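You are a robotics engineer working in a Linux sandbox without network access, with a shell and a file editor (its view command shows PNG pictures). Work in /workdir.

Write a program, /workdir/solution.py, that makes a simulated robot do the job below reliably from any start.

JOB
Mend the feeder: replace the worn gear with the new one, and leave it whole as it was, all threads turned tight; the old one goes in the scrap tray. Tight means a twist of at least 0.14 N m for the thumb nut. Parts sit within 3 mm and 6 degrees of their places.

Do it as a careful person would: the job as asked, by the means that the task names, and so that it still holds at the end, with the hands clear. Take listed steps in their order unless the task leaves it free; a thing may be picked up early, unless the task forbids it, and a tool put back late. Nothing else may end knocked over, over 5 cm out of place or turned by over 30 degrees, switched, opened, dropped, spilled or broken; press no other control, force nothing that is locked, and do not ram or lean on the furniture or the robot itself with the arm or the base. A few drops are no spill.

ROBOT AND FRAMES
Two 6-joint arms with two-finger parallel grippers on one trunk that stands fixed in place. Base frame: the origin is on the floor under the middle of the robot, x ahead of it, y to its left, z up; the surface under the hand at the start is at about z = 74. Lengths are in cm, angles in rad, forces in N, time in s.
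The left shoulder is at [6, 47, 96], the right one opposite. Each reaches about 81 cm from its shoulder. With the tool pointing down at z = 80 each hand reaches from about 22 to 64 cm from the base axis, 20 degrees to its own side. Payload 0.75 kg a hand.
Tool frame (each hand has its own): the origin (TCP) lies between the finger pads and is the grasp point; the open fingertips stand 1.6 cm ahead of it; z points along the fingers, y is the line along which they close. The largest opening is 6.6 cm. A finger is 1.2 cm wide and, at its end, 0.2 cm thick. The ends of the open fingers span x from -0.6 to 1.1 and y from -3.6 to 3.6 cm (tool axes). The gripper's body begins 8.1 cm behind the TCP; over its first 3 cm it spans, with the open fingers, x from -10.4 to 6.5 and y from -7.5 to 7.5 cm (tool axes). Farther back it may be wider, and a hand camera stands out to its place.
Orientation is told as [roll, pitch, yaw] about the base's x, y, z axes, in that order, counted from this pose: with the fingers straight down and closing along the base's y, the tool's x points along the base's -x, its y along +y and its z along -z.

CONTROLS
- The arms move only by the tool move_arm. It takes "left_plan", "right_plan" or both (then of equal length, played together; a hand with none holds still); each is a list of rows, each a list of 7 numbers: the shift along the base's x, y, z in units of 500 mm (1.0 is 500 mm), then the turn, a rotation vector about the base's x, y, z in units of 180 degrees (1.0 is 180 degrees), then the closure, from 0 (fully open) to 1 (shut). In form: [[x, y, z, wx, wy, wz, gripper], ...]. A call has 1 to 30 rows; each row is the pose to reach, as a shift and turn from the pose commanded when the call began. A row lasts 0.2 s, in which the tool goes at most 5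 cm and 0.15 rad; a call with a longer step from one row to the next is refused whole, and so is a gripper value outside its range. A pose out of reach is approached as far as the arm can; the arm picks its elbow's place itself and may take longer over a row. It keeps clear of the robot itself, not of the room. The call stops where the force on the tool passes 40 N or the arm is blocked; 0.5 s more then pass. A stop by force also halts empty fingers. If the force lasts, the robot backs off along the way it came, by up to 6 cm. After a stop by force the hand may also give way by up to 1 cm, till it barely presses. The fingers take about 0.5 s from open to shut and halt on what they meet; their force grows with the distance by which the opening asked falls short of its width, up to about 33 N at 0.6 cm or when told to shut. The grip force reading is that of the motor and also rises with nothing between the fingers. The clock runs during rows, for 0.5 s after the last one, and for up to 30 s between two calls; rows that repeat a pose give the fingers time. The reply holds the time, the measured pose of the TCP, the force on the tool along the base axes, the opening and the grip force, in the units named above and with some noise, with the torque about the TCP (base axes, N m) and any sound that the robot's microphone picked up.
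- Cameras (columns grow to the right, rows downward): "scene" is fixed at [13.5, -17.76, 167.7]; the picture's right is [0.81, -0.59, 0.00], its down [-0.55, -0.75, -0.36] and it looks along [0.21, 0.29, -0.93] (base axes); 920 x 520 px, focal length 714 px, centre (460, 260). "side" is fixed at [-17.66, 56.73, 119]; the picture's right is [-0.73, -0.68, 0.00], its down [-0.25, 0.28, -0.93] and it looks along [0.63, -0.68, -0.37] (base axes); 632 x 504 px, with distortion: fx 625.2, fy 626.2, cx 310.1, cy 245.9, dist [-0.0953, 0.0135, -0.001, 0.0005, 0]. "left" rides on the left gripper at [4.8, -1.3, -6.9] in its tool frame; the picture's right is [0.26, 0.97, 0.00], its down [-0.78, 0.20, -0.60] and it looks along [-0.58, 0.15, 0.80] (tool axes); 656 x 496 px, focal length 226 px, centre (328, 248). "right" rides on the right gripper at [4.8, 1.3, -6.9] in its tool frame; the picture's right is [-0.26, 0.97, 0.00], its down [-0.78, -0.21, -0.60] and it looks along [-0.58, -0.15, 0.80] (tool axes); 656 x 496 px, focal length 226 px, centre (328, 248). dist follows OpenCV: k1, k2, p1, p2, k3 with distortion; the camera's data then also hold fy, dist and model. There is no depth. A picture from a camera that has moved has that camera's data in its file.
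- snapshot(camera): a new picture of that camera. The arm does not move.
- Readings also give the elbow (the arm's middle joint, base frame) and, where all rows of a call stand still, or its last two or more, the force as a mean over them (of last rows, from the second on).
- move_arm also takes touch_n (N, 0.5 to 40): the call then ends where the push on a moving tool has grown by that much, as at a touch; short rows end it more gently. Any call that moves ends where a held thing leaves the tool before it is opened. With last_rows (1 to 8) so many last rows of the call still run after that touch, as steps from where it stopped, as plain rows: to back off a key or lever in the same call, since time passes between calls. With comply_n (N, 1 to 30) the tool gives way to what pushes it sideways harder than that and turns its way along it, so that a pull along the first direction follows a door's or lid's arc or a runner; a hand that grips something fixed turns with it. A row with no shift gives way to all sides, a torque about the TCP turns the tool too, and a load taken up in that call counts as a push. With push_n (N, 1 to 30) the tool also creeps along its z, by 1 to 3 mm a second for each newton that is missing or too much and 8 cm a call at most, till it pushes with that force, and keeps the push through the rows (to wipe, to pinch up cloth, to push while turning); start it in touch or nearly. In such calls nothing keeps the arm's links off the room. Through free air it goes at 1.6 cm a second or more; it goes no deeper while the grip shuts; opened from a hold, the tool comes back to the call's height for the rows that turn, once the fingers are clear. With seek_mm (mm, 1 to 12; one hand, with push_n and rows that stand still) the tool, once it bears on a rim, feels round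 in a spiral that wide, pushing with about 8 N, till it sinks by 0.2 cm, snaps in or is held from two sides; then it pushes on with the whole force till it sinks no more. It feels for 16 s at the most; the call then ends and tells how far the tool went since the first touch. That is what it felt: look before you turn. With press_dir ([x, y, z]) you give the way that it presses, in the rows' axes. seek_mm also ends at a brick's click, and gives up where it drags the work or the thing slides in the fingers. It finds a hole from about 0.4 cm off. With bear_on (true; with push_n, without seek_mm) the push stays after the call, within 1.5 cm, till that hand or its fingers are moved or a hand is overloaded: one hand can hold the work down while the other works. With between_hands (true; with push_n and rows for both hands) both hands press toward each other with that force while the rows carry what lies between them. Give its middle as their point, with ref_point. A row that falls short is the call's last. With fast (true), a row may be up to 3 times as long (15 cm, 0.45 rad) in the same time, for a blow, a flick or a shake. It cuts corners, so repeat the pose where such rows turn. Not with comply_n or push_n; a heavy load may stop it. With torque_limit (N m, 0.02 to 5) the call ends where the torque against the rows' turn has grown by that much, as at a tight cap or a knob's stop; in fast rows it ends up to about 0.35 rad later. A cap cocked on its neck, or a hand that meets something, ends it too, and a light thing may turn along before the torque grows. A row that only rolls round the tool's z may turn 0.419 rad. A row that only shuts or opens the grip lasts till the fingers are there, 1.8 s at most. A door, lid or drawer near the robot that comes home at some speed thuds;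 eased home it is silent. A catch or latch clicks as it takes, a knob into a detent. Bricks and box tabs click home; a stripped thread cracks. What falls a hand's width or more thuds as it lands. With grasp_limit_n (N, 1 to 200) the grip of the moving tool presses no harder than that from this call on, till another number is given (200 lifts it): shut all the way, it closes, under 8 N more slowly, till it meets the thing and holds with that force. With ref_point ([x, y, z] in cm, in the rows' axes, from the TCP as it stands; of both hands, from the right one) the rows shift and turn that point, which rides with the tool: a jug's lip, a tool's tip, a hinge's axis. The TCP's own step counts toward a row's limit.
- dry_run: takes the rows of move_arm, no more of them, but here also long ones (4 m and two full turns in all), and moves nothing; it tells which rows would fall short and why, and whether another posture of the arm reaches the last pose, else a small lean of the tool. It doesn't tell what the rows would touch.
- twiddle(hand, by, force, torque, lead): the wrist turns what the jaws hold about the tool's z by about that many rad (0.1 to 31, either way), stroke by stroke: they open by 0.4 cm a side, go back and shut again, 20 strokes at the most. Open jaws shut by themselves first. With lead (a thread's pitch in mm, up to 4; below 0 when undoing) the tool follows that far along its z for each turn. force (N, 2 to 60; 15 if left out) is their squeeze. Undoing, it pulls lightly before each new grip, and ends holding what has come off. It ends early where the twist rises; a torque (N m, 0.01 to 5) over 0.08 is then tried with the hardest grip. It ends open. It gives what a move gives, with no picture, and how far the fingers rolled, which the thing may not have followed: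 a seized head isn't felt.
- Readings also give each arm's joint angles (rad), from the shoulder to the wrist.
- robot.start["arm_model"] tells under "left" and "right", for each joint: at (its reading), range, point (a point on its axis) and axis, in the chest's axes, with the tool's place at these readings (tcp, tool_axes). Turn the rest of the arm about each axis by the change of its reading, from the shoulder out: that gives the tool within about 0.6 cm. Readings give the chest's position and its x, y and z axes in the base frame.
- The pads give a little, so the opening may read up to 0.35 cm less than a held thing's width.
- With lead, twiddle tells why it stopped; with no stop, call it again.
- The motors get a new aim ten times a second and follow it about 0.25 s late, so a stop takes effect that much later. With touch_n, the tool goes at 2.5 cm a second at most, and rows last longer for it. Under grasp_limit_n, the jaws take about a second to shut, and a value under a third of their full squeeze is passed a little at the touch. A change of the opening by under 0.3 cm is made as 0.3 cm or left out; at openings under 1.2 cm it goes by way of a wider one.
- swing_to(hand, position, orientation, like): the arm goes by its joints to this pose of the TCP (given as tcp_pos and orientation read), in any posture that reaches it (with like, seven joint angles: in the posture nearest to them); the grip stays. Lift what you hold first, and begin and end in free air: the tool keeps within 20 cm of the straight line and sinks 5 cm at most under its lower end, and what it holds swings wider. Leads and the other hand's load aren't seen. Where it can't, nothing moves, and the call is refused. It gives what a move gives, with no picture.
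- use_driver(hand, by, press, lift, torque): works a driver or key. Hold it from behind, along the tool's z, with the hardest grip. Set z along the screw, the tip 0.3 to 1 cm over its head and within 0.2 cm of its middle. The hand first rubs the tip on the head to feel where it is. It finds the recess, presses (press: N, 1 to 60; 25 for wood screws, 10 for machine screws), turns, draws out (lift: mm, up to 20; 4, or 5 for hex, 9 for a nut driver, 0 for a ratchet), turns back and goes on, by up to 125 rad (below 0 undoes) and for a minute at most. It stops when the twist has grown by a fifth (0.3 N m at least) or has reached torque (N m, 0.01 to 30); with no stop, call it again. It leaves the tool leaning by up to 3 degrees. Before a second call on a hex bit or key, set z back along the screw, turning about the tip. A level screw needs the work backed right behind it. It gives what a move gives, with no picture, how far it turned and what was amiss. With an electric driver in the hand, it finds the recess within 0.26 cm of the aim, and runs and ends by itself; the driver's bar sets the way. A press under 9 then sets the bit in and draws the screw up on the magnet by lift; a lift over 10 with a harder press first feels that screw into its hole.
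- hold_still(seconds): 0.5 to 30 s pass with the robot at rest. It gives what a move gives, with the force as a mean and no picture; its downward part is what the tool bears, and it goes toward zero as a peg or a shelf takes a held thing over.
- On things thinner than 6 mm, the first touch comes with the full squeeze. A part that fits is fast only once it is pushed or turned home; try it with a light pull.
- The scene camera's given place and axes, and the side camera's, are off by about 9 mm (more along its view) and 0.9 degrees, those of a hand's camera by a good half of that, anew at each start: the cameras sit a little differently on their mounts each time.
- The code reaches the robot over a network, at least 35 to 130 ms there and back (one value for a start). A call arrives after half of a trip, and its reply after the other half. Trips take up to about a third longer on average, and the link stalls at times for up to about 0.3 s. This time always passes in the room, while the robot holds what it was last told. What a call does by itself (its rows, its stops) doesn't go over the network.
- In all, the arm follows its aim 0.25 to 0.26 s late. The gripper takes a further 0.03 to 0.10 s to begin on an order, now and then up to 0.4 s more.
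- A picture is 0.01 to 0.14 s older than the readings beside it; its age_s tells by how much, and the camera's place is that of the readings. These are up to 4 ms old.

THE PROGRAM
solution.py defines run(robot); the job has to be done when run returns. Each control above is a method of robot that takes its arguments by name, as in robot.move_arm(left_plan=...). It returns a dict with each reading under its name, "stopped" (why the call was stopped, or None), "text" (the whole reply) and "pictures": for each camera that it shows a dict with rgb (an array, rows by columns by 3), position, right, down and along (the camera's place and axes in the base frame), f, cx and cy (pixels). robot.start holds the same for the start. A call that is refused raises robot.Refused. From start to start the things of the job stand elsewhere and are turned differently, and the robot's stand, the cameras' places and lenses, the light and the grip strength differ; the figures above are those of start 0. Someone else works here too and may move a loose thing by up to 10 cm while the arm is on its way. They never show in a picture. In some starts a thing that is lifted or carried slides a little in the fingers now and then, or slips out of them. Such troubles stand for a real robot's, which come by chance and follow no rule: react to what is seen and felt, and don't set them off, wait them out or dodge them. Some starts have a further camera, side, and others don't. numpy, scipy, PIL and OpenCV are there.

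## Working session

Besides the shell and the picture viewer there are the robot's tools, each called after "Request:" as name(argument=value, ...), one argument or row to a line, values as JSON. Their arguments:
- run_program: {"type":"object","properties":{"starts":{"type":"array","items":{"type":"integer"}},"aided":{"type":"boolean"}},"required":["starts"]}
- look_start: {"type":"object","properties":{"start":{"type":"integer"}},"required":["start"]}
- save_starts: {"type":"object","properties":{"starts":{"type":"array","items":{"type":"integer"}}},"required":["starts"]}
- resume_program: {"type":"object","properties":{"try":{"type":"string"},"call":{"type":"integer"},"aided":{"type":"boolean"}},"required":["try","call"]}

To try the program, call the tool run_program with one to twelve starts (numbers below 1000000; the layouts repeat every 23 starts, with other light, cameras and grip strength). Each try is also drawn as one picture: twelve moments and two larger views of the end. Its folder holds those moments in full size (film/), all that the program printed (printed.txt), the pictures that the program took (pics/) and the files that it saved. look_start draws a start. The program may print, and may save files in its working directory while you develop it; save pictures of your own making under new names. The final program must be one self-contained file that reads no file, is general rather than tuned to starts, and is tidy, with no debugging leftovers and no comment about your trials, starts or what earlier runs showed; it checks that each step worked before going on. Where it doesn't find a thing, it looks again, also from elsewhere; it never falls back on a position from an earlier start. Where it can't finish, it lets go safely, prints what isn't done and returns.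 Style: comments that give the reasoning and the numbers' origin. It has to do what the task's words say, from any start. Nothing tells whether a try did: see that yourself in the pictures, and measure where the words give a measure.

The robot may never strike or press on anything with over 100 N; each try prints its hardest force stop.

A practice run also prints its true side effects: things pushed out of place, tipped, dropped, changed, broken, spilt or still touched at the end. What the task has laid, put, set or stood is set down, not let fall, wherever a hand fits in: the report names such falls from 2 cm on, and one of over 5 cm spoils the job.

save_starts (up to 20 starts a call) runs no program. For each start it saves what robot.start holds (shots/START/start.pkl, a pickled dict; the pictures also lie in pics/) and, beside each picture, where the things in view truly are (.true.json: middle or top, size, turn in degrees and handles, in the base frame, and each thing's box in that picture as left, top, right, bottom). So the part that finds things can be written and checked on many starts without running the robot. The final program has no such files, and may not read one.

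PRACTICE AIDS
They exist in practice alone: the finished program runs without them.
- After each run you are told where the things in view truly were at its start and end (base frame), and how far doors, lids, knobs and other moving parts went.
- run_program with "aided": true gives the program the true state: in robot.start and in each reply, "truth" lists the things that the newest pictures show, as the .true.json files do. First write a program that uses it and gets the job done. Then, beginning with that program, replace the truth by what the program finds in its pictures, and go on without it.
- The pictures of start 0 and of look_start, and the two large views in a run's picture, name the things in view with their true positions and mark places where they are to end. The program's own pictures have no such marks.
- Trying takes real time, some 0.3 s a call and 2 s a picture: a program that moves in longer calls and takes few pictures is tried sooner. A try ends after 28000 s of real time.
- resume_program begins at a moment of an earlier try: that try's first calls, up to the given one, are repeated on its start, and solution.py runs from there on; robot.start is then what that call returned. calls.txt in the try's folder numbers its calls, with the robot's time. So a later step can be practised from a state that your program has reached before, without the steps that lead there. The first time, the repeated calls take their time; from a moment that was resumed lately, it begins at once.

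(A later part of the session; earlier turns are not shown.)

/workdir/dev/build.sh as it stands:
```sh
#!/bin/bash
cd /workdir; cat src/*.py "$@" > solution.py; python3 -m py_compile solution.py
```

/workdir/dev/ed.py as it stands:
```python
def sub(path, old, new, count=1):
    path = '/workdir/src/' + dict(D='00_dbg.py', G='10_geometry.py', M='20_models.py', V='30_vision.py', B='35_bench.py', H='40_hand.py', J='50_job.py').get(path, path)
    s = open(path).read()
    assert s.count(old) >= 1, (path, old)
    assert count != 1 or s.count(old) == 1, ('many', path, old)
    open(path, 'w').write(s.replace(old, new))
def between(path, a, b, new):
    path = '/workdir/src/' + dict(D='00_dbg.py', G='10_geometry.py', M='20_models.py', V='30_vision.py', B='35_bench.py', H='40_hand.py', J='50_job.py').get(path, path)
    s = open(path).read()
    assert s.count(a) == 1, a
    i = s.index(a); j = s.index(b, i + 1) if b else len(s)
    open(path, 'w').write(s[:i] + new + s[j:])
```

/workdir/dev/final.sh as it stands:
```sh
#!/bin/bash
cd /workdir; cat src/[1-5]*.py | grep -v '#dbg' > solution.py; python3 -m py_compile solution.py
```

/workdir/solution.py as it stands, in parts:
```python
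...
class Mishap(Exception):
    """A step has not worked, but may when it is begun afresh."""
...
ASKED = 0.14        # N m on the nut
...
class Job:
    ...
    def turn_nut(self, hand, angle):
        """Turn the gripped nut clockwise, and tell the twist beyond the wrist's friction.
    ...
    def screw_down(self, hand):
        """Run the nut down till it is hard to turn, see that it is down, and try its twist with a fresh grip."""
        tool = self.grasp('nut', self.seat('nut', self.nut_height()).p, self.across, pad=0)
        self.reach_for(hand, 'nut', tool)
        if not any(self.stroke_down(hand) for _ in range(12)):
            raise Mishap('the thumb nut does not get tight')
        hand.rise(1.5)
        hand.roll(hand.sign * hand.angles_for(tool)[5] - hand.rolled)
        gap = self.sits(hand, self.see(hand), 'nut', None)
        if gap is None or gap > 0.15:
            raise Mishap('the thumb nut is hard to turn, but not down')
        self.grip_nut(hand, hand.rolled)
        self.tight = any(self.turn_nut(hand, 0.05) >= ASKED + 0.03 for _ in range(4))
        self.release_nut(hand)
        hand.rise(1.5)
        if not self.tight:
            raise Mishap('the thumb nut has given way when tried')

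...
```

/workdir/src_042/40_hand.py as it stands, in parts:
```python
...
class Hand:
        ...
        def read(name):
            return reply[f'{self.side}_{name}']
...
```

View /workdir/runs/042_start2013/film.png

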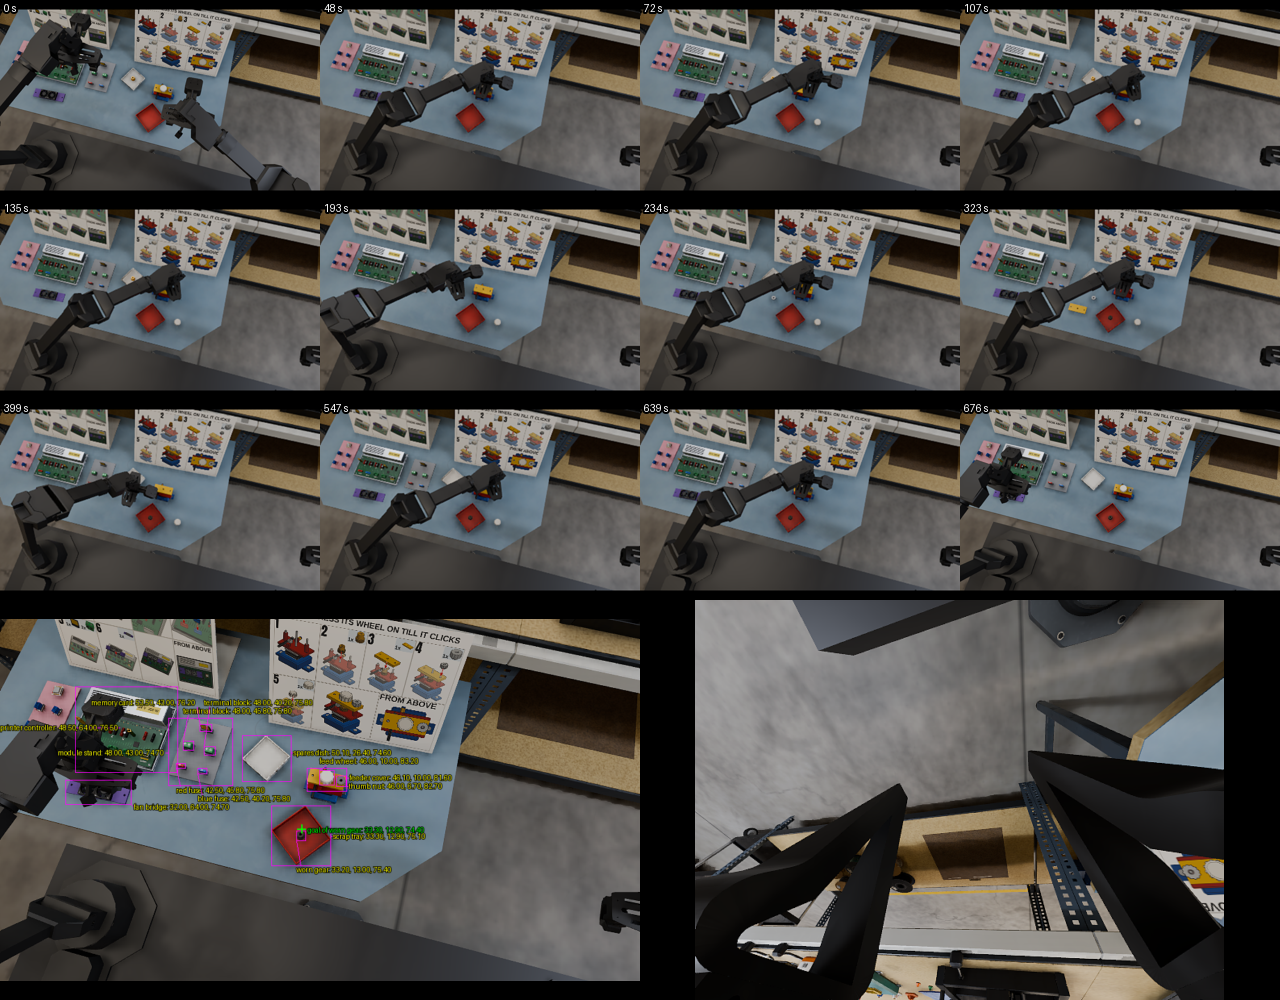

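```bash
cd /workdir; cat > dev/twist.py <<'EOF'
"""twist.py NNN...: the twist readings at the end of tightening and in the probe, with the nut's true turn"""
import sys, glob, re, numpy as np
rows = []
for run in sys.argv[1:]:
    for d in sorted(glob.glob(f'/workdir/runs/{run}_start*')):
        try: L = open(d + '/log.txt').read().split('\n')
        except OSError: continue
        groups, cur = [], []
        for l in L:
            if l.startswith('shut'):
                if cur: groups.append(cur)
                cur = []
            elif l.startswith('  screw'):
                s = l.split(); cur.append((float(s[6]), float(s[8]), float(s[10]), float(s[12])))
            elif l.startswith('PROBE'):
                last = np.array(groups[-1]); probe = np.array(cur)
                rows.append((np.median(last[-3:, 0]), d.split('/')[-1], last[-7:, 0], f'w {last[-1,1]:.2f} B {last[-3:,2].mean():.0f} z {last[-1,3]:.2f}', probe[:, 0], f'w {probe[-1,1]:.2f} z {probe[-1,3]:.2f}'))
for r in sorted(rows, key=lambda r: r[0]): print(f'{r[0]:.2f}', *r[1:])
print(len(rows))
EOF
python3 dev/twist.py 028 029 030 031 032 033 035 036 037 038 039 041
```

```text
0.17 031_start1082 [0.08 0.15 0.19 0.21 0.26 0.17 0.09] w 2.08 B 0 z 8.52 [0.23] w 2.05 z 8.89
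0.18 031_start1086 [0.1  0.16 0.22 0.17 0.05 0.18 0.21] w 2.04 B 3 z 8.34 [0.14 0.14 0.22] w 2.05 z 8.39
0.18 038_start1119 [0.08 0.05 0.02 0.01 0.03 0.18 0.18] w 2.05 B 2 z 8.46 [0.27] w 2.06 z 8.45
0.20 028_start1056 [0.07 0.13 0.17 0.19 0.19 0.2  0.29] w 2.06 B -2 z 8.83 [0.27] w 2.08 z 8.40
0.21 028_start1057 [-0.04  0.06  0.03  0.12  0.16  0.21  0.24] w 2.04 B 1 z 8.56 [0.23] w 2.04 z 8.59
0.21 028_start1061 [-0.02  0.04  0.01  0.01  0.11  0.21  0.31] w 2.05 B 3 z 8.58 [0.11 0.12 0.19] w 2.05 z 8.48
0.21 029_start1071 [-0.05 -0.02 -0.01 -0.01  0.14  0.24  0.21] w 2.06 B -0 z 8.59 [0.29] w 2.07 z 8.30
0.21 030_start1075 [-0.06  0.03  0.02  0.13  0.17  0.21  0.29] w 2.04 B 1 z 8.50 [0.33] w 2.06 z 8.48
0.21 032_start1105 [0.12 0.21 0.23] w 2.05 B 2 z 8.51 [0.16 0.2 ] w 2.09 z 8.60
0.21 033_start1113 [0.01 0.04 0.01 0.01 0.14 0.21 0.24] w 2.08 B -0 z 8.37 [0.13 0.13 0.2 ] w 2.06 z 8.45
0.21 037_start1117 [-0.01  0.02 -0.    0.05  0.11  0.21  0.31] w 2.06 B 2 z 8.60 [0.18] w 2.09 z 8.56
0.21 041_start1174 [-0.02  0.13  0.18  0.2   0.18  0.21  0.25] w 2.05 B 4 z 8.30 [0.16 0.14 0.15 0.14] w 2.05 z 8.22
0.22 028_start1059 [-0.02 -0.01  0.01  0.    0.17  0.22  0.26] w 2.06 B 4 z 8.42 [0.08 0.08 0.21] w 2.06 z 8.41
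0.22 028_start1060 [0.03 0.01 0.02 0.02 0.12 0.22 0.32] w 2.05 B 2 z 8.46 [0.27] w 2.05 z 8.41
0.22 029_start1069 [-0.06 -0.03 -0.02  0.01  0.12  0.22  0.28] w 2.06 B -1 z 8.64 [0.29] w 2.06 z 8.42
0.22 029_start1070 [-0.01  0.01 -0.04 -0.03  0.17  0.22  0.25] w 2.04 B 1 z 8.48 [0.2] w 2.06 z 8.52
0.22 031_start1079 [-0.02 -0.01  0.05  0.06  0.22  0.18  0.22] w 2.05 B -1 z 8.49 [0.25] w 2.07 z 8.12
0.22 031_start1087 [-0.01  0.    0.01  0.02  0.16  0.22  0.29] w 2.06 B -2 z 8.37 [0.15 0.15 0.1  0.17] w 2.06 z 8.43
0.22 032_start1090 [-0.01  0.01 -0.   -0.    0.15  0.22  0.29] w 2.06 B -2 z 8.63 [0.15 0.15 0.22] w 2.06 z 8.46
0.22 033_start1112 [-0.   -0.02  0.03  0.02  0.14  0.28  0.22] w 2.08 B 2 z 8.51 [0.22] w 2.06 z 8.41
0.22 037_start1114 [ 0.02 -0.02 -0.01 -0.01  0.08  0.22  0.22] w 2.05 B 1 z 8.39 [0.26] w 2.07 z 8.48
0.22 037_start1115 [-0.01 -0.01 -0.01  0.09  0.18  0.22  0.27] w 2.06 B 3 z 8.44 [0.25] w 2.06 z 8.33
0.22 038_start1124 [ 0.03 -0.01  0.02  0.17  0.2   0.22  0.27] w 2.07 B 3 z 8.55 [0.16 0.18] w 2.07 z 8.36
0.22 041_start1125 [-0.02  0.    0.02  0.05  0.05  0.22  0.28] w 2.07 B 6 z 8.44 [0.27] w 2.07 z 8.48
0.22 041_start1148 [-0.    0.02 -0.01 -0.01  0.05  0.22  0.26] w 2.04 B 2 z 8.07 [0.17 0.19] w 2.04 z 8.22
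0.23 028_start1064 [0.   0.03 0.01 0.07 0.16 0.23 0.29] w 2.05 B 3 z 8.53 [0.21] w 2.05 z 8.50
0.23 030_start1077 [-0.04  0.01 -0.01  0.02  0.14  0.23  0.29] w 2.06 B 1 z 8.48 [0.22] w 2.08 z 8.43
0.23 031_start1080 [ 0.02  0.05 -0.01  0.03  0.17  0.23  0.24] w 2.09 B 3 z 8.45 [0.12 0.1  0.15 0.18] w 2.05 z 8.49
0.23 031_start1085 [-0.03  0.   -0.03  0.18  0.19  0.23  0.27] w 2.05 B 1 z 8.50 [0.28] w 2.05 z 8.32
0.23 031_start1088 [-0.03 -0.01 -0.02  0.02  0.14  0.23  0.3 ] w 2.07 B 2 z 8.50 [0.15 0.17 0.14 0.14] w 2.05 z 8.40
0.23 039_start1133 [-0.02  0.01 -0.    0.01  0.14  0.23  0.3 ] w 2.05 B 6 z 8.46 [0.14 0.13 0.16 0.21] w 2.05 z 8.59
0.23 041_start1174 [0.16 0.18 0.29 0.23] w 2.05 B 6 z 8.55 [0.23] w 2.09 z 8.39
0.24 028_start1066 [-0.01  0.03 -0.02  0.14  0.16  0.24  0.31] w 2.05 B 2 z 8.49 [0.13 0.12 0.13 0.24] w 2.05 z 8.57
0.24 030_start1068 [0.04 0.03 0.13 0.2  0.17 0.24 0.3 ] w 2.05 B 1 z 8.61 [0.27] w 2.05 z 8.43
0.24 038_start1115 [ 0.07 -0.01 -0.01  0.02  0.18  0.24  0.31] w 2.04 B 3 z 8.49 [0.25] w 2.06 z 8.52
0.24 038_start1118 [0.01 0.09 0.16 0.2  0.07 0.24 0.26] w 2.06 B 1 z 8.60 [0.21] w 2.06 z 8.47
0.24 038_start1120 [ 0.    0.01 -0.01  0.    0.17  0.24  0.3 ] w 2.05 B 4 z 8.29 [0.01 0.13 0.15 0.23] w 2.05 z 8.53
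0.24 038_start1122 [-0.05 -0.03  0.13  0.17  0.14  0.24  0.31] w 2.05 B 3 z 8.52 [0.25] w 2.05 z 8.31
0.24 038_start1123 [-0.01 -0.03  0.    0.    0.06  0.24  0.31] w 2.05 B 4 z 8.59 [0.23] w 2.09 z 8.55
0.24 038_start1127 [ 0.06  0.04  0.02 -0.    0.13  0.24  0.33] w 2.03 B 5 z 8.53 [0.11 0.16 0.2 ] w 2.06 z 8.57
0.24 038_start1128 [-0.   -0.01  0.01  0.01  0.19  0.24  0.25] w 2.04 B 4 z 8.63 [0.18] w 2.07 z 8.37
0.24 039_start1150 [0.03 0.01 0.08 0.13 0.16 0.24 0.28] w 2.05 B 6 z 8.63 [0.15 0.18] w 2.05 z 8.48
0.25 028_start1058 [-0.01  0.01 -0.    0.13  0.18  0.25  0.29] w 2.05 B 1 z 8.55 [0.23] w 2.05 z 8.45
0.25 028_start1065 [-0.01  0.01  0.04  0.01  0.17  0.25  0.33] w 2.04 B 4 z 8.49 [0.18] w 2.09 z 8.64
0.25 029_start1074 [-0.01  0.02  0.    0.02  0.17  0.25  0.27] w 2.02 B -1 z 8.58 [0.28] w 2.05 z 8.33
0.25 037_start1116 [0.02 0.09 0.19 0.19 0.18 0.25 0.36] w 2.05 B 4 z 8.38 [0.24] w 2.05 z 8.53
0.25 039_start1151 [-0.03  0.02 -0.02  0.14  0.2   0.25  0.3 ] w 2.06 B 4 z 8.38 [0.26] w 2.07 z 8.80
0.26 028_start1055 [0.08 0.15 0.21 0.17 0.15 0.26 0.29] w 2.04 B 2 z 8.38 [0.26] w 2.08 z 8.54
0.26 028_start1063 [ 0.04 -0.    0.06  0.02  0.15  0.26  0.3 ] w 2.05 B 0 z 8.48 [0.29] w 2.05 z 8.43
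0.26 031_start1083 [0.05 0.04 0.01 0.13 0.19 0.26 0.35] w 2.07 B 4 z 8.62 [0.16 0.23] w 2.04 z 8.49
0.26 031_start1089 [0.08 0.17 0.16 0.17 0.26 0.19 0.27] w 2.06 B 1 z 8.48 [0.25] w 2.06 z 8.50
0.26 032_start1105 [ 0.01 -0.    0.01  0.13  0.17  0.26  0.3 ] w 2.05 B -0 z 8.57 [0.13 0.15 0.14 0.13] w 2.07 z 8.54
0.26 032_start1111 [ 0.06 -0.    0.    0.02  0.17  0.26  0.3 ] w 2.05 B 5 z 8.57 [0.1  0.14 0.18] w 2.05 z 8.58
0.26 039_start1125 [ 0.05  0.02 -0.02  0.04  0.02  0.28  0.26] w 2.07 B 3 z 8.30 [0.13 0.15 0.24] w 2.07 z 8.49
0.26 039_start1174 [-0.01  0.01  0.04  0.1   0.2   0.26  0.26] w 2.05 B 6 z 8.57 [0.18] w 2.09 z 8.41
0.27 028_start1062 [0.13 0.18 0.14 0.04 0.2  0.27 0.27] w 2.04 B 0 z 8.50 [0.26] w 2.04 z 8.54
0.27 031_start1084 [0.03 0.06 0.05 0.13 0.21 0.27 0.33] w 2.05 B 3 z 8.52 [0.17] w 2.08 z 8.53
0.27 038_start1121 [0.01 0.05 0.13 0.11 0.2  0.3  0.27] w 2.04 B 5 z 8.50 [0.31] w 2.04 z 8.35
0.27 038_start1126 [-0.    0.04  0.01  0.04  0.2   0.28  0.27] w 2.08 B 2 z 8.44 [0.17 0.11 0.13 0.21] w 2.05 z 8.62
0.29 030_start1076 [ 0.07 -0.    0.02 -0.01  0.13  0.29  0.29] w 2.06 B 4 z 8.58 [0.26] w 2.06 z 8.37
0.29 031_start1078 [-0.03 -0.03 -0.    0.03  0.17  0.29  0.32] w 2.07 B 1 z 8.48 [0.12 0.14 0.23] w 2.07 z 8.36
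0.29 041_start1151 [ 0.   -0.01 -0.01  0.12  0.15  0.29  0.32] w 2.06 B 4 z 8.36 [0.2] w 2.06 z 8.58
0.30 031_start1081 [0.02 0.02 0.14 0.2  0.3  0.19 0.31] w 2.05 B 3 z 8.40 [0.19] w 2.05 z 8.55
0.32 031_start1088 [0.2  0.32 0.34] w 2.06 B 2 z 8.43 [0.2] w 2.08 z 8.39
64
```

```bash
cd /workdir/dev; cat > e43.py <<'EOF'
from ed import *
sub('J', """        self.tight = any(self.turn_nut(hand, 0.05) >= ASKED + 0.03 for _ in range(4))
""", """        # The pads may slide for 0.3 rad, over half a lobe of the nut, before the twist builds up.
        self.tight = any(self.turn_nut(hand, 0.05) >= ASKED + 0.03 for _ in range(7))
""")
sub('J', "raise Mishap('the thumb nut has given way when tried')", "raise Mishap('the twist on the thumb nut reads too low with a fresh grip')")
EOF
python3 e43.py; cd ..; dev/final.sh; awk 'length>120' solution.py; grep -n "dbg\|LOG\|KEEP\|TRUTH\|STATE\|open(" solution.py; diff dev/final_042.py solution.py; cp solution.py dev/final_043.py
```

```text
1618c1618,1619
<         self.tight = any(self.turn_nut(hand, 0.05) >= ASKED + 0.03 for _ in range(4))
---
>         # The pads may slide for 0.3 rad, over half a lobe of the nut, before the twist builds up.
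>         self.tight = any(self.turn_nut(hand, 0.05) >= ASKED + 0.03 for _ in range(7))
1622c1623
<             raise Mishap('the thumb nut has given way when tried')
---
>             raise Mishap('the twist on the thumb nut reads too low with a fresh grip')
```

Request:
run_program(
  starts=[2024,2026,2027,2028,2029,2030,2031,2032,2033,2034,2035,2036],
)

```text
start 2024: the program ran to its end; ended at 782 s after 701 calls; force stops 0; side effects: none; picture: runs/043_start2024/film.png
truly, at the start (base frame, cm): new gear middle [28.9, 13.4, 75.4], turned -53.0 degrees; feeder cover middle [41.0, 5.0, 81.6], turned -90.0 degrees; thumb nut middle [41.0, 1.7, 82.7], turned -90.0 degrees; feed wheel middle [41.0, 5.0, 83.2], turned -90.0 degrees; worn gear middle [41.0, 5.0, 80.0], turned -90.0 degrees; scrap tray top [41.4, -10.9, 74.4], turned -109.0 degrees; spares dish middle [28.9, 13.4, 74.6], turned -53.0 degrees; scrap tray middle [41.4, -10.9, 75.1], turned -109.0 degrees; blue fuse middle [37.5, 35.2, 75.8], turned -90.0 degrees; terminal block middle [43.0, 35.2, 75.8], turned -90.0 degrees; red fuse middle [37.5, 40.8, 75.8], turned -90.0 degrees; feeder leaflet middle [62.1, 1.6, 87.3], turned -91.0 degrees; module stand middle [43.0, 38.0, 74.7], turned -90.0 degrees; terminal block middle [43.0, 40.8, 75.8], turned -90.0 degrees; memory card middle [48.5, 38.0, 76.2], turned -90.0 degrees
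truly, at the end (base frame, cm): new gear middle [41.0, 5.0, 80.0], turned -54.0 degrees; feeder cover middle [41.0, 5.0, 81.6], turned -90.0 degrees; thumb nut middle [41.0, 1.7, 82.7], turned -176.0 degrees; feed wheel middle [41.0, 5.0, 83.2], turned -88.0 degrees; worn gear middle [41.5, -10.8, 75.4], turned -90.0 degrees; scrap tray top [41.5, -10.8, 74.4], turned -109.0 degrees; red fuse middle [37.5, 40.8, 75.8], turned -90.0 degrees; blue fuse middle [37.5, 35.2, 75.8], turned -90.0 degrees; terminal block middle [43.0, 40.8, 75.8], turned -90.0 degrees; fan bridge middle [27.0, 59.0, 74.7], turned -87.0 degrees; terminal block middle [43.0, 35.2, 75.8], turned -90.0 degrees; module stand middle [43.0, 38.0, 74.7], turned -90.0 degrees; memory card middle [48.5, 38.0, 76.2], turned -90.0 degrees; printer controller middle [43.5, 59.0, 76.5], turned -90.0 degrees; spares dish middle [28.9, 13.4, 74.6], turned -53.0 degrees; scrap tray middle [41.5, -10.8, 75.1], turned -109.0 degrees
Trying again: the cover is not where it was.

start 2026: the program ran to its end; ended at 694 s after 636 calls; force stops 0; side effects: none; picture: runs/043_start2026/film.png
truly, at the start (base frame, cm): new gear middle [33.4, 24.8, 75.4], turned -58.0 degrees; feeder cover middle [41.0, 15.0, 81.6], turned -90.0 degrees; thumb nut middle [41.0, 11.7, 82.7], turned -90.0 degrees; feed wheel middle [41.0, 15.0, 83.2], turned -90.0 degrees; worn gear middle [41.0, 15.0, 80.0], turned -90.0 degrees; scrap tray top [34.8, 4.7, 74.4], turned -79.0 degrees; scrap tray middle [34.8, 4.7, 75.1], turned -79.0 degrees; blue fuse middle [37.5, 45.2, 75.8], turned -90.0 degrees; spares dish middle [33.4, 24.8, 74.6], turned -58.0 degrees; terminal block middle [43.0, 45.2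, 75.8], turned -90.0 degrees; red fuse middle [37.5, 50.8, 75.8], turned -90.0 degrees; terminal block middle [43.0, 50.8, 75.8], turned -90.0 degrees; module stand middle [43.0, 48.0, 74.7], turned -90.0 degrees; memory card middle [48.5, 48.0, 76.2], turned -90.0 degrees; feeder leaflet middle [65.9, 22.3, 87.3], turned -90.0 degrees
truly, at the end (base frame, cm): new gear middle [41.0, 15.0, 80.0], turned -58.0 degrees; feeder cover middle [41.0, 15.0, 81.6], turned -90.0 degrees; thumb nut middle [41.0, 11.7, 82.7], turned -176.0 degrees; feed wheel middle [41.0, 15.0, 83.2], turned -91.0 degrees; worn gear middle [34.8, 4.6, 75.4], turned -89.0 degrees; scrap tray top [34.8, 4.7, 74.4], turned -79.0 degrees; blue fuse middle [37.5, 45.2, 75.8], turned -90.0 degrees; red fuse middle [37.5, 50.8, 75.8], turned -90.0 degrees; terminal block middle [43.0, 45.2, 75.8], turned -90.0 degrees; terminal block middle [43.0, 50.8, 75.8], turned -90.0 degrees; module stand middle [43.0, 48.0, 74.7], turned -90.0 degrees; memory card middle [48.5, 48.0, 76.2], turned -90.0 degrees; spares dish middle [33.4, 24.8, 74.6], turned -58.0 degrees; printer controller middle [43.5, 69.0, 76.5], turned -90.0 degrees

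start 2027: the program ran to its end; ended at 715 s after 633 calls; force stops 0; side effects: none; picture: runs/043_start2027/film.png
truly, at the start (base frame, cm): new gear middle [37.9, 21.8, 75.4], turned -74.0 degrees; feeder cover middle [46.0, 15.0, 81.6], turned -90.0 degrees; thumb nut middle [46.0, 11.7, 82.7], turned -90.0 degrees; feed wheel middle [46.0, 15.0, 83.2], turned -90.0 degrees; worn gear middle [46.0, 15.0, 80.0], turned -90.0 degrees; scrap tray top [48.8, 2.4, 74.4], turned 43.0 degrees; scrap tray middle [48.8, 2.4, 75.1], turned 43.0 degrees; blue fuse middle [42.5, 45.2, 75.8], turned -90.0 degrees; terminal block middle [48.0, 45.2, 75.8], turned -90.0 degrees; red fuse middle [42.5, 50.8, 75.8], turned -90.0 degrees; spares dish middle [37.9, 21.8, 74.6], turned -74.0 degrees; terminal block middle [48.0, 50.8, 75.8], turned -90.0 degrees; module stand middle [48.0, 48.0, 74.7], turned -90.0 degrees; memory card middle [53.5, 48.0, 76.2], turned -90.0 degrees; feeder leaflet middle [69.9, 16.1, 87.3], turned -93.0 degrees
truly, at the end (base frame, cm): new gear middle [46.0, 15.0, 80.0], turned -74.0 degrees; feeder cover middle [46.0, 15.0, 81.6], turned -91.0 degrees; thumb nut middle [46.0, 11.7, 82.7], turned 179.0 degrees; feed wheel middle [46.0, 15.0, 83.2], turned -80.0 degrees; worn gear middle [48.1, 3.1, 75.4], turned -30.0 degrees; scrap tray top [48.8, 2.4, 74.4], turned 43.0 degrees; blue fuse middle [42.5, 45.2, 75.8], turned -90.0 degrees; red fuse middle [42.5, 50.8, 75.8], turned -90.0 degrees; terminal block middle [48.0, 45.2, 75.8], turned -90.0 degrees; terminal block middle [48.0, 50.8, 75.8], turned -90.0 degrees; module stand middle [48.0, 48.0, 74.7], turned -90.0 degrees; memory card middle [53.5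, 48.0, 76.2], turned -90.0 degrees; fan bridge middle [32.0, 69.0, 74.7], turned -87.0 degrees; spares dish middle [37.8, 21.8, 74.6], turned -74.0 degrees; printer controller middle [48.5, 69.0, 76.5], turned -90.0 degrees

start 2028: the program ran to its end; ended at 831 s after 853 calls; force stops 0; side effects: none; picture: runs/043_start2028/film.png
truly, at the start (base frame, cm): new gear middle [27.4, 14.5, 75.4], turned -111.0 degrees; feeder cover middle [41.0, 0.0, 81.6], turned -90.0 degrees; thumb nut middle [41.0, -3.3, 82.7], turned -90.0 degrees; feed wheel middle [41.0, 0.0, 83.2], turned -90.0 degrees; worn gear middle [41.0, 0.0, 80.0], turned -90.0 degrees; scrap tray top [40.6, -13.6, 74.4], turned -106.0 degrees; spares dish middle [27.4, 14.5, 74.6], turned -111.0 degrees; blue fuse middle [37.5, 30.2, 75.8], turned -90.0 degrees; terminal block middle [43.0, 30.2, 75.8], turned -90.0 degrees; scrap tray middle [40.6, -13.6, 75.1], turned -106.0 degrees; red fuse middle [37.5, 35.8, 75.8], turned -90.0 degrees; module stand middle [43.0, 33.0, 74.7], turned -90.0 degrees; terminal block middle [43.0, 35.8, 75.8], turned -90.0 degrees; memory card middle [48.5, 33.0, 76.2], turned -90.0 degrees; feeder leaflet middle [61.7, -0.4, 87.3], turned -90.0 degrees
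truly, at the end (base frame, cm): new gear middle [34.6, 8.3, 75.0], turned 68.0 degrees; feeder cover middle [27.7, 4.3, 74.4], turned -90.0 degrees; thumb nut middle [29.7, -8.9, 74.7], turned 83.0 degrees; feed wheel middle [29.8, -2.6, 74.8], turned -90.0 degrees; worn gear middle [40.7, -13.5, 75.4], turned -91.0 degrees; scrap tray top [40.6, -13.6, 74.4], turned -106.0 degrees; fan bridge middle [27.0, 54.0, 74.7], turned -87.0 degrees; red fuse middle [37.5, 35.8, 75.8], turned -90.0 degrees; blue fuse middle [37.5, 30.2, 75.8], turned -90.0 degrees; terminal block middle [43.0, 35.8, 75.8], turned -90.0 degrees; printer controller middle [43.5, 54.0, 76.5], turned -90.0 degrees; module stand middle [43.0, 33.0, 74.7], turned -90.0 degrees; terminal block middle [43.0, 30.2, 75.8], turned -90.0 degrees; memory card middle [48.5, 33.0, 76.2], turned -90.0 degrees; stepper driver middle [38.5, 71.6, 75.7], turned -86.0 degrees; stepper driver middle [43.9, 71.6, 75.7], turned -98.0 degrees
Not finished: all tries to put on the new gear have failed.
Not done: put on the new gear; put on the cover; put on the thumb nut; fasten the thumb nut; put on the feed wheel; fasten the feed wheel

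start 2029: the program ran to its end; ended at 645 s after 614 calls; force stops 0; side effects: none; picture: runs/043_start2029/film.png
truly, at the start (base frame, cm): new gear middle [28.0, 16.0, 75.4], turned -65.0 degrees; feeder cover middle [41.0, 5.0, 81.6], turned -90.0 degrees; thumb nut middle [41.0, 1.7, 82.7], turned -90.0 degrees; feed wheel middle [41.0, 5.0, 83.2], turned -90.0 degrees; worn gear middle [41.0, 5.0, 80.0], turned -90.0 degrees; scrap tray top [31.5, 1.2, 74.4], turned -85.0 degrees; scrap tray middle [31.5, 1.2, 75.1], turned -85.0 degrees; spares dish middle [28.0, 16.0, 74.6], turned -65.0 degrees; blue fuse middle [37.5, 35.2, 75.8], turned -90.0 degrees; terminal block middle [43.0, 35.2, 75.8], turned -90.0 degrees; red fuse middle [37.5, 40.8, 75.8], turned -90.0 degrees; memory card middle [48.5, 38.0, 76.2], turned -90.0 degrees; module stand middle [43.0, 38.0, 74.7], turned -90.0 degrees; terminal block middle [43.0, 40.8, 75.8], turned -90.0 degrees; feeder leaflet middle [64.0, 6.4, 87.3], turned -100.0 degrees
truly, at the end (base frame, cm): new gear middle [41.0, 5.0, 80.0], turned -65.0 degrees; feeder cover middle [41.0, 5.0, 81.6], turned -90.0 degrees; thumb nut middle [41.0, 1.7, 82.7], turned 167.0 degrees; feed wheel middle [41.0, 5.0, 83.2], turned -89.0 degrees; worn gear middle [31.6, 1.3, 75.4], turned -89.0 degrees; scrap tray top [31.5, 1.2, 74.4], turned -85.0 degrees; red fuse middle [37.5, 40.8, 75.8], turned -90.0 degrees; blue fuse middle [37.5, 35.2, 75.8], turned -90.0 degrees; terminal block middle [43.0, 40.8, 75.8], turned -90.0 degrees; fan bridge middle [27.0, 59.0, 74.7], turned -87.0 degrees; terminal block middle [43.0, 35.2, 75.8], turned -90.0 degrees; module stand middle [43.0, 38.0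, 74.7], turned -90.0 degrees; memory card middle [48.5, 38.0, 76.2], turned -90.0 degrees; printer controller middle [43.5, 59.0, 76.5], turned -90.0 degrees; spares dish middle [27.9, 16.0, 74.6], turned -65.0 degrees; stepper driver middle [38.5, 76.6, 75.7], turned -86.0 degrees

start 2030: the program ran to its end; ended at 708 s after 677 calls; force stops 0; side effects: none; picture: runs/043_start2030/film.png
truly, at the start (base frame, cm): new gear middle [31.1, 19.7, 75.4], turned -78.0 degrees; feeder cover middle [46.0, 10.0, 81.6], turned -90.0 degrees; thumb nut middle [46.0, 6.7, 82.7], turned -90.0 degrees; feed wheel middle [46.0, 10.0, 83.2], turned -90.0 degrees; worn gear middle [46.0, 10.0, 80.0], turned -90.0 degrees; scrap tray top [44.4, -4.7, 74.4], turned -63.0 degrees; scrap tray middle [44.4, -4.7, 75.1], turned -63.0 degrees; spares dish middle [31.1, 19.7, 74.6], turned -78.0 degrees; blue fuse middle [42.5, 40.2, 75.8], turned -90.0 degrees; terminal block middle [48.0, 40.2, 75.8], turned -90.0 degrees; red fuse middle [42.5, 45.8, 75.8], turned -90.0 degrees; module stand middle [48.0, 43.0, 74.7], turned -90.0 degrees; terminal block middle [48.0, 45.8, 75.8], turned -90.0 degrees; memory card middle [53.5, 43.0, 76.2], turned -90.0 degrees
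truly, at the end (base frame, cm): new gear middle [46.0, 10.0, 80.0], turned -78.0 degrees; feeder cover middle [46.1, 10.0, 81.6], turned -90.0 degrees; thumb nut middle [46.0, 6.7, 82.7], turned -175.0 degrees; feed wheel middle [46.0, 10.0, 83.2], turned -89.0 degrees; worn gear middle [44.3, -4.3, 75.4], turned -96.0 degrees; scrap tray top [44.5, -4.6, 74.4], turned -63.0 degrees; red fuse middle [42.5, 45.8, 75.8], turned -90.0 degrees; blue fuse middle [42.5, 40.2, 75.8], turned -90.0 degrees; terminal block middle [48.0, 45.8, 75.8], turned -90.0 degrees; terminal block middle [48.0, 40.2, 75.8], turned -90.0 degrees; module stand middle [48.0, 43.0, 74.7], turned -90.0 degrees; memory card middle [53.5, 43.0, 76.2], turned -90.0 degrees; spares dish middle [31.1, 19.7, 74.6], turned -78.0 degrees; printer controller middle [48.5, 64.0, 76.5], turned -90.0 degrees

start 2031: the program ran to its end; ended at 731 s after 702 calls; force stops 0; side effects: none; picture: runs/043_start2031/film.png
truly, at the start (base frame, cm): new gear middle [36.7, 10.0, 75.4], turned -57.0 degrees; feeder cover middle [46.0, -5.0, 81.6], turned -90.0 degrees; thumb nut middle [46.0, -8.3, 82.7], turned -90.0 degrees; feed wheel middle [46.0, -5.0, 83.2], turned -90.0 degrees; worn gear middle [46.0, -5.0, 80.0], turned -90.0 degrees; scrap tray top [41.6, -19.6, 74.4], turned 142.0 degrees; spares dish middle [36.7, 10.0, 74.6], turned -57.0 degrees; scrap tray middle [41.6, -19.6, 75.1], turned 142.0 degrees; blue fuse middle [42.5, 25.2, 75.8], turned -90.0 degrees; terminal block middle [48.0, 25.2, 75.8], turned -90.0 degrees; red fuse middle [42.5, 30.8, 75.8], turned -90.0 degrees; module stand middle [48.0, 28.0, 74.7], turned -90.0 degrees; terminal block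 middle [48.0, 30.8, 75.8], turned -90.0 degrees; memory card middle [53.5, 28.0, 76.2], turned -90.0 degrees; feeder leaflet middle [66.2, -10.9, 87.3], turned -92.0 degrees
truly, at the end (base frame, cm): new gear middle [46.0, -5.0, 80.0], turned -59.0 degrees; feeder cover middle [46.0, -5.0, 81.6], turned -90.0 degrees; thumb nut middle [46.0, -8.3, 82.7], turned 75.0 degrees; feed wheel middle [46.0, -5.0, 83.2], turned -90.0 degrees; worn gear middle [41.5, -19.4, 75.4], turned -91.0 degrees; scrap tray top [41.6, -19.6, 74.4], turned 142.0 degrees; fan bridge middle [32.0, 49.0, 74.7], turned -87.0 degrees; red fuse middle [42.5, 30.8, 75.8], turned -90.0 degrees; printer controller middle [48.5, 49.0, 76.5], turned -90.0 degrees; blue fuse middle [42.5, 25.2, 75.8], turned -90.0 degrees; terminal block middle [48.0, 30.8, 75.8], turned -90.0 degrees; stepper driver middle [43.5, 66.6, 75.7], turned -86.0 degrees; scrap tray middle [41.6, -19.6, 75.1], turned 142.0 degrees; module stand middle [48.0, 28.0, 74.7], turned -90.0 degrees; terminal block middle [48.0, 25.2, 75.8], turned -90.0 degrees; stepper driver middle [43.5, 71.4, 75.7], turned 85.0 degrees

start 2032: the program ran to its end; ended at 774 s after 730 calls; force stops 0; side effects: none; picture: runs/043_start2032/film.png
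truly, at the start (base frame, cm): new gear middle [30.3, 11.9, 75.4], turned -108.0 degrees; feeder cover middle [41.0, 0.0, 81.6], turned -90.0 degrees; thumb nut middle [41.0, -3.3, 82.7], turned -90.0 degrees; feed wheel middle [41.0, 0.0, 83.2], turned -90.0 degrees; worn gear middle [41.0, 0.0, 80.0], turned -90.0 degrees; scrap tray top [35.7, -16.1, 74.4], turned -76.0 degrees; spares dish middle [30.3, 11.9, 74.6], turned -108.0 degrees; blue fuse middle [37.5, 30.2, 75.8], turned -90.0 degrees; scrap tray middle [35.7, -16.1, 75.1], turned -76.0 degrees; terminal block middle [43.0, 30.2, 75.8], turned -90.0 degrees; red fuse middle [37.5, 35.8, 75.8], turned -90.0 degrees; module stand middle [43.0, 33.0, 74.7], turned -90.0 degrees; terminal block middle [43.0, 35.8, 75.8], turned -90.0 degrees; memory card middle [48.5, 33.0, 76.2], turned -90.0 degrees; feeder leaflet middle [66.6, 1.1, 87.3], turned -89.0 degrees
truly, at the end (base frame, cm): new gear middle [41.0, 0.0, 80.0], turned 165.0 degrees; feeder cover middle [41.0, 0.0, 81.6], turned -90.0 degrees; thumb nut middle [41.0, -3.3, 82.7], turned 78.0 degrees; feed wheel middle [41.0, 0.0, 83.2], turned -90.0 degrees; worn gear middle [35.7, -16.0, 75.4], turned -90.0 degrees; scrap tray top [35.7, -16.0, 74.4], turned -76.0 degrees; red fuse middle [37.5, 35.8, 75.8], turned -90.0 degrees; fan bridge middle [27.0, 54.0, 74.7], turned -87.0 degrees; blue fuse middle [37.5, 30.2, 75.8], turned -90.0 degrees; terminal block middle [43.0, 35.8, 75.8], turned -90.0 degrees; terminal block middle [43.0, 30.2, 75.8], turned -90.0 degrees; module stand middle [43.0, 33.0, 74.7], turned -90.0 degrees; printer controller middle [43.5, 54.0, 76.5], turned -90.0 degrees; memory card middle [48.5, 33.0,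 76.2], turned -90.0 degrees; stepper driver middle [38.5, 71.6, 75.7], turned -86.0 degrees; stepper driver middle [43.9, 71.6, 75.7], turned -98.0 degrees
Trying again: the new gear is not where it was.

start 2033: the program ran to its end; ended at 791 s after 708 calls; force stops 0; side effects: none; picture: runs/043_start2033/film.png
truly, at the start (base frame, cm): new gear middle [29.9, 15.5, 75.4], turned -106.0 degrees; feeder cover middle [46.0, 10.0, 81.6], turned -90.0 degrees; thumb nut middle [46.0, 6.7, 82.7], turned -90.0 degrees; feed wheel middle [46.0, 10.0, 83.2], turned -90.0 degrees; worn gear middle [46.0, 10.0, 80.0], turned -90.0 degrees; scrap tray top [43.6, -6.0, 74.4], turned -31.0 degrees; scrap tray middle [43.6, -6.0, 75.1], turned -31.0 degrees; blue fuse middle [42.5, 40.2, 75.8], turned -90.0 degrees; spares dish middle [29.9, 15.5, 74.6], turned -106.0 degrees; terminal block middle [48.0, 40.2, 75.8], turned -90.0 degrees; red fuse middle [42.5, 45.8, 75.8], turned -90.0 degrees; terminal block middle [48.0, 45.8, 75.8], turned -90.0 degrees; module stand middle [48.0, 43.0, 74.7], turned -90.0 degrees; memory card middle [53.5, 43.0, 76.2], turned -90.0 degrees; feeder leaflet middle [70.0, 16.4, 87.3], turned -86.0 degrees
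truly, at the end (base frame, cm): new gear middle [46.0, 10.0, 80.0], turned -105.0 degrees; feeder cover middle [46.0, 10.0, 81.6], turned -90.0 degrees; thumb nut middle [46.0, 6.7, 82.7], turned -174.0 degrees; feed wheel middle [46.0, 10.0, 83.2], turned -90.0 degrees; worn gear middle [43.5, -5.6, 75.4], turned -90.0 degrees; scrap tray top [43.6, -5.9, 74.4], turned -31.0 degrees; red fuse middle [42.5, 45.8, 75.8], turned -90.0 degrees; blue fuse middle [42.5, 40.2, 75.8], turned -90.0 degrees; terminal block middle [48.0, 45.8, 75.8], turned -90.0 degrees; terminal block middle [48.0, 40.2, 75.8], turned -90.0 degrees; module stand middle [48.0, 43.0, 74.7], turned -90.0 degrees; memory card middle [53.5, 43.0, 76.2], turned -90.0 degrees; printer controller middle [48.5, 64.0, 76.5], turned -90.0 degrees; spares dish middle [29.9, 15.5, 74.6], turned -106.0 degrees

start 2034: the program ran to its end; ended at 743 s after 701 calls; force stops 0; side effects: none; picture: runs/043_start2034/film.png
truly, at the start (base frame, cm): new gear middle [32.7, 9.4, 75.4], turned -90.0 degrees; feeder cover middle [41.0, 0.0, 81.6], turned -90.0 degrees; thumb nut middle [41.0, -3.3, 82.7], turned -90.0 degrees; feed wheel middle [41.0, 0.0, 83.2], turned -90.0 degrees; scrap tray top [33.9, -18.2, 74.4], turned -60.0 degrees; spares dish middle [32.7, 9.4, 74.6], turned -90.0 degrees; scrap tray middle [33.9, -18.2, 75.1], turned -60.0 degrees; blue fuse middle [37.5, 30.2, 75.8], turned -90.0 degrees; terminal block middle [43.0, 30.2, 75.8], turned -90.0 degrees; red fuse middle [37.5, 35.8, 75.8], turned -90.0 degrees; module stand middle [43.0, 33.0, 74.7], turned -90.0 degrees; terminal block middle [43.0, 35.8, 75.8], turned -90.0 degrees; memory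 card middle [48.5, 33.0, 76.2], turned -90.0 degrees; feeder leaflet middle [63.1, -2.3, 87.3], turned -99.0 degrees
truly, at the end (base frame, cm): new gear middle [41.0, 0.0, 80.0], turned -90.0 degrees; feeder cover middle [41.1, 0.0, 81.6], turned -90.0 degrees; thumb nut middle [41.0, -3.3, 82.7], turned 79.0 degrees; feed wheel middle [41.0, 0.0, 83.2], turned -91.0 degrees; worn gear middle [34.0, -17.9, 75.4], turned -91.0 degrees; scrap tray top [34.0, -18.2, 74.4], turned -60.0 degrees; fan bridge middle [27.0, 54.0, 74.7], turned -87.0 degrees; red fuse middle [37.5, 35.8, 75.8], turned -90.0 degrees; blue fuse middle [37.5, 30.2, 75.8], turned -90.0 degrees; terminal block middle [43.0, 35.8, 75.8], turned -90.0 degrees; printer controller middle [43.5, 54.0, 76.5], turned -90.0 degrees; terminal block middle [43.0, 30.2, 75.8], turned -90.0 degrees; module stand middle [43.0, 33.0, 74.7], turned -90.0 degrees; memory card middle [48.5, 33.0, 76.2], turned -90.0 degrees; scrap tray middle [34.0, -18.2, 75.1], turned -60.0 degrees; antistatic pad middle [44.0, 74.0, 74.3], turned -90.0 degrees

start 2035: the program ran to its end; ended at 647 s after 633 calls; force stops 0; side effects: none; picture: runs/043_start2035/film.png
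truly, at the start (base frame, cm): new gear middle [31.0, 28.2, 75.4], turned -62.0 degrees; feeder cover middle [46.0, 15.0, 81.6], turned -90.0 degrees; thumb nut middle [46.0, 11.7, 82.7], turned -90.0 degrees; feed wheel middle [46.0, 15.0, 83.2], turned -90.0 degrees; worn gear middle [46.0, 15.0, 80.0], turned -90.0 degrees; scrap tray top [43.5, 4.5, 74.4], turned -119.0 degrees; scrap tray middle [43.5, 4.5, 75.1], turned -119.0 degrees; spares dish middle [31.0, 28.2, 74.6], turned -62.0 degrees; blue fuse middle [42.5, 45.2, 75.8], turned -90.0 degrees; terminal block middle [48.0, 45.2, 75.8], turned -90.0 degrees; red fuse middle [42.5, 50.8, 75.8], turned -90.0 degrees
truly, at the end (base frame, cm): new gear middle [46.0, 15.0, 80.0], turned -61.0 degrees; feeder cover middle [46.0, 15.0, 81.6], turned -90.0 degrees; thumb nut middle [46.0, 11.7, 82.7], turned -177.0 degrees; feed wheel middle [46.0, 15.0, 83.2], turned -87.0 degrees; worn gear middle [43.5, 4.5, 75.4], turned -60.0 degrees; scrap tray top [43.5, 4.5, 74.4], turned -119.0 degrees; blue fuse middle [42.5, 45.2, 75.8], turned -90.0 degrees; red fuse middle [42.5, 50.8, 75.8], turned -90.0 degrees; spares dish middle [31.0, 28.2, 74.6], turned -62.0 degrees; terminal block middle [48.0, 45.2, 75.8], turned -90.0 degrees; terminal block middle [48.0, 50.8, 75.8], turned -90.0 degrees; module stand middle [48.0, 48.0, 74.7], turned -90.0 degrees; fan bridge middle [32.0, 69.0, 74.7], turned -87.0 degrees; memory card middle [53.5, 48.0, 76.2], turned -90.0 degrees; printer controller middle [48.5, 69.0, 76.5], turned -90.0 degrees

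start 2036: the program ran to its end; ended at 676 s after 635 calls; force stops 0; side effects: none; picture: runs/043_start2036/film.png
truly, at the start (base frame, cm): new gear middle [50.1, 26.4, 75.4], turned -118.0 degrees; feeder cover middle [46.0, 10.0, 81.6], turned -90.0 degrees; thumb nut middle [46.0, 6.7, 82.7], turned -90.0 degrees; feed wheel middle [46.0, 10.0, 83.2], turned -90.0 degrees; worn gear middle [46.0, 10.0, 80.0], turned -90.0 degrees; scrap tray top [33.3, 13.0, 74.4], turned 141.0 degrees; scrap tray middle [33.3, 13.0, 75.1], turned 141.0 degrees; blue fuse middle [42.5, 40.2, 75.8], turned -90.0 degrees; terminal block middle [48.0, 40.2, 75.8], turned -90.0 degrees; red fuse middle [42.5, 45.8, 75.8], turned -90.0 degrees; terminal block middle [48.0, 45.8, 75.8], turned -90.0 degrees; module stand middle [48.0, 43.0, 74.7], turned -90.0 degrees; spares dish middle [50.1, 26.4, 74.6], turned -118.0 degrees; memory card middle [53.5, 43.0, 76.2], turned -90.0 degrees; feeder leaflet middle [70.1, 8.0, 87.3], turned -88.0 degrees; fan bridge middle [32.0, 64.0, 74.7], turned -87.0 degrees
truly, at the end (base frame, cm): new gear middle [46.0, 10.0, 80.0], turned -118.0 degrees; feeder cover middle [46.1, 10.0, 81.6], turned -90.0 degrees; thumb nut middle [46.0, 6.7, 82.7], turned -180.0 degrees; feed wheel middle [46.0, 10.0, 83.2], turned -89.0 degrees; worn gear middle [33.2, 13.0, 75.4], turned -89.0 degrees; scrap tray top [33.3, 12.9, 74.4], turned 141.0 degrees; red fuse middle [42.5, 45.8, 75.8], turned -90.0 degrees; blue fuse middle [42.5, 40.2, 75.8], turned -90.0 degrees; terminal block middle [48.0, 45.8, 75.8], turned -90.0 degrees; terminal block middle [48.0, 40.2, 75.8], turned -90.0 degrees; fan bridge middle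 [32.0, 64.0, 74.7], turned -87.0 degrees; module stand middle [48.0, 43.0, 74.7], turned -90.0 degrees; memory card middle [53.5, 43.0, 76.2], turned -90.0 degrees; printer controller middle [48.5, 64.0, 76.5], turned -90.0 degrees; spares dish middle [50.1, 26.4, 74.6], turned -118.0 degrees; scrap tray middle [33.3, 12.9, 75.1], turned 141.0 degrees
```

```bash
cd /workdir; rm -rf src_043; cp -r src src_043; dev/build.sh
```

```text
(no output)
```

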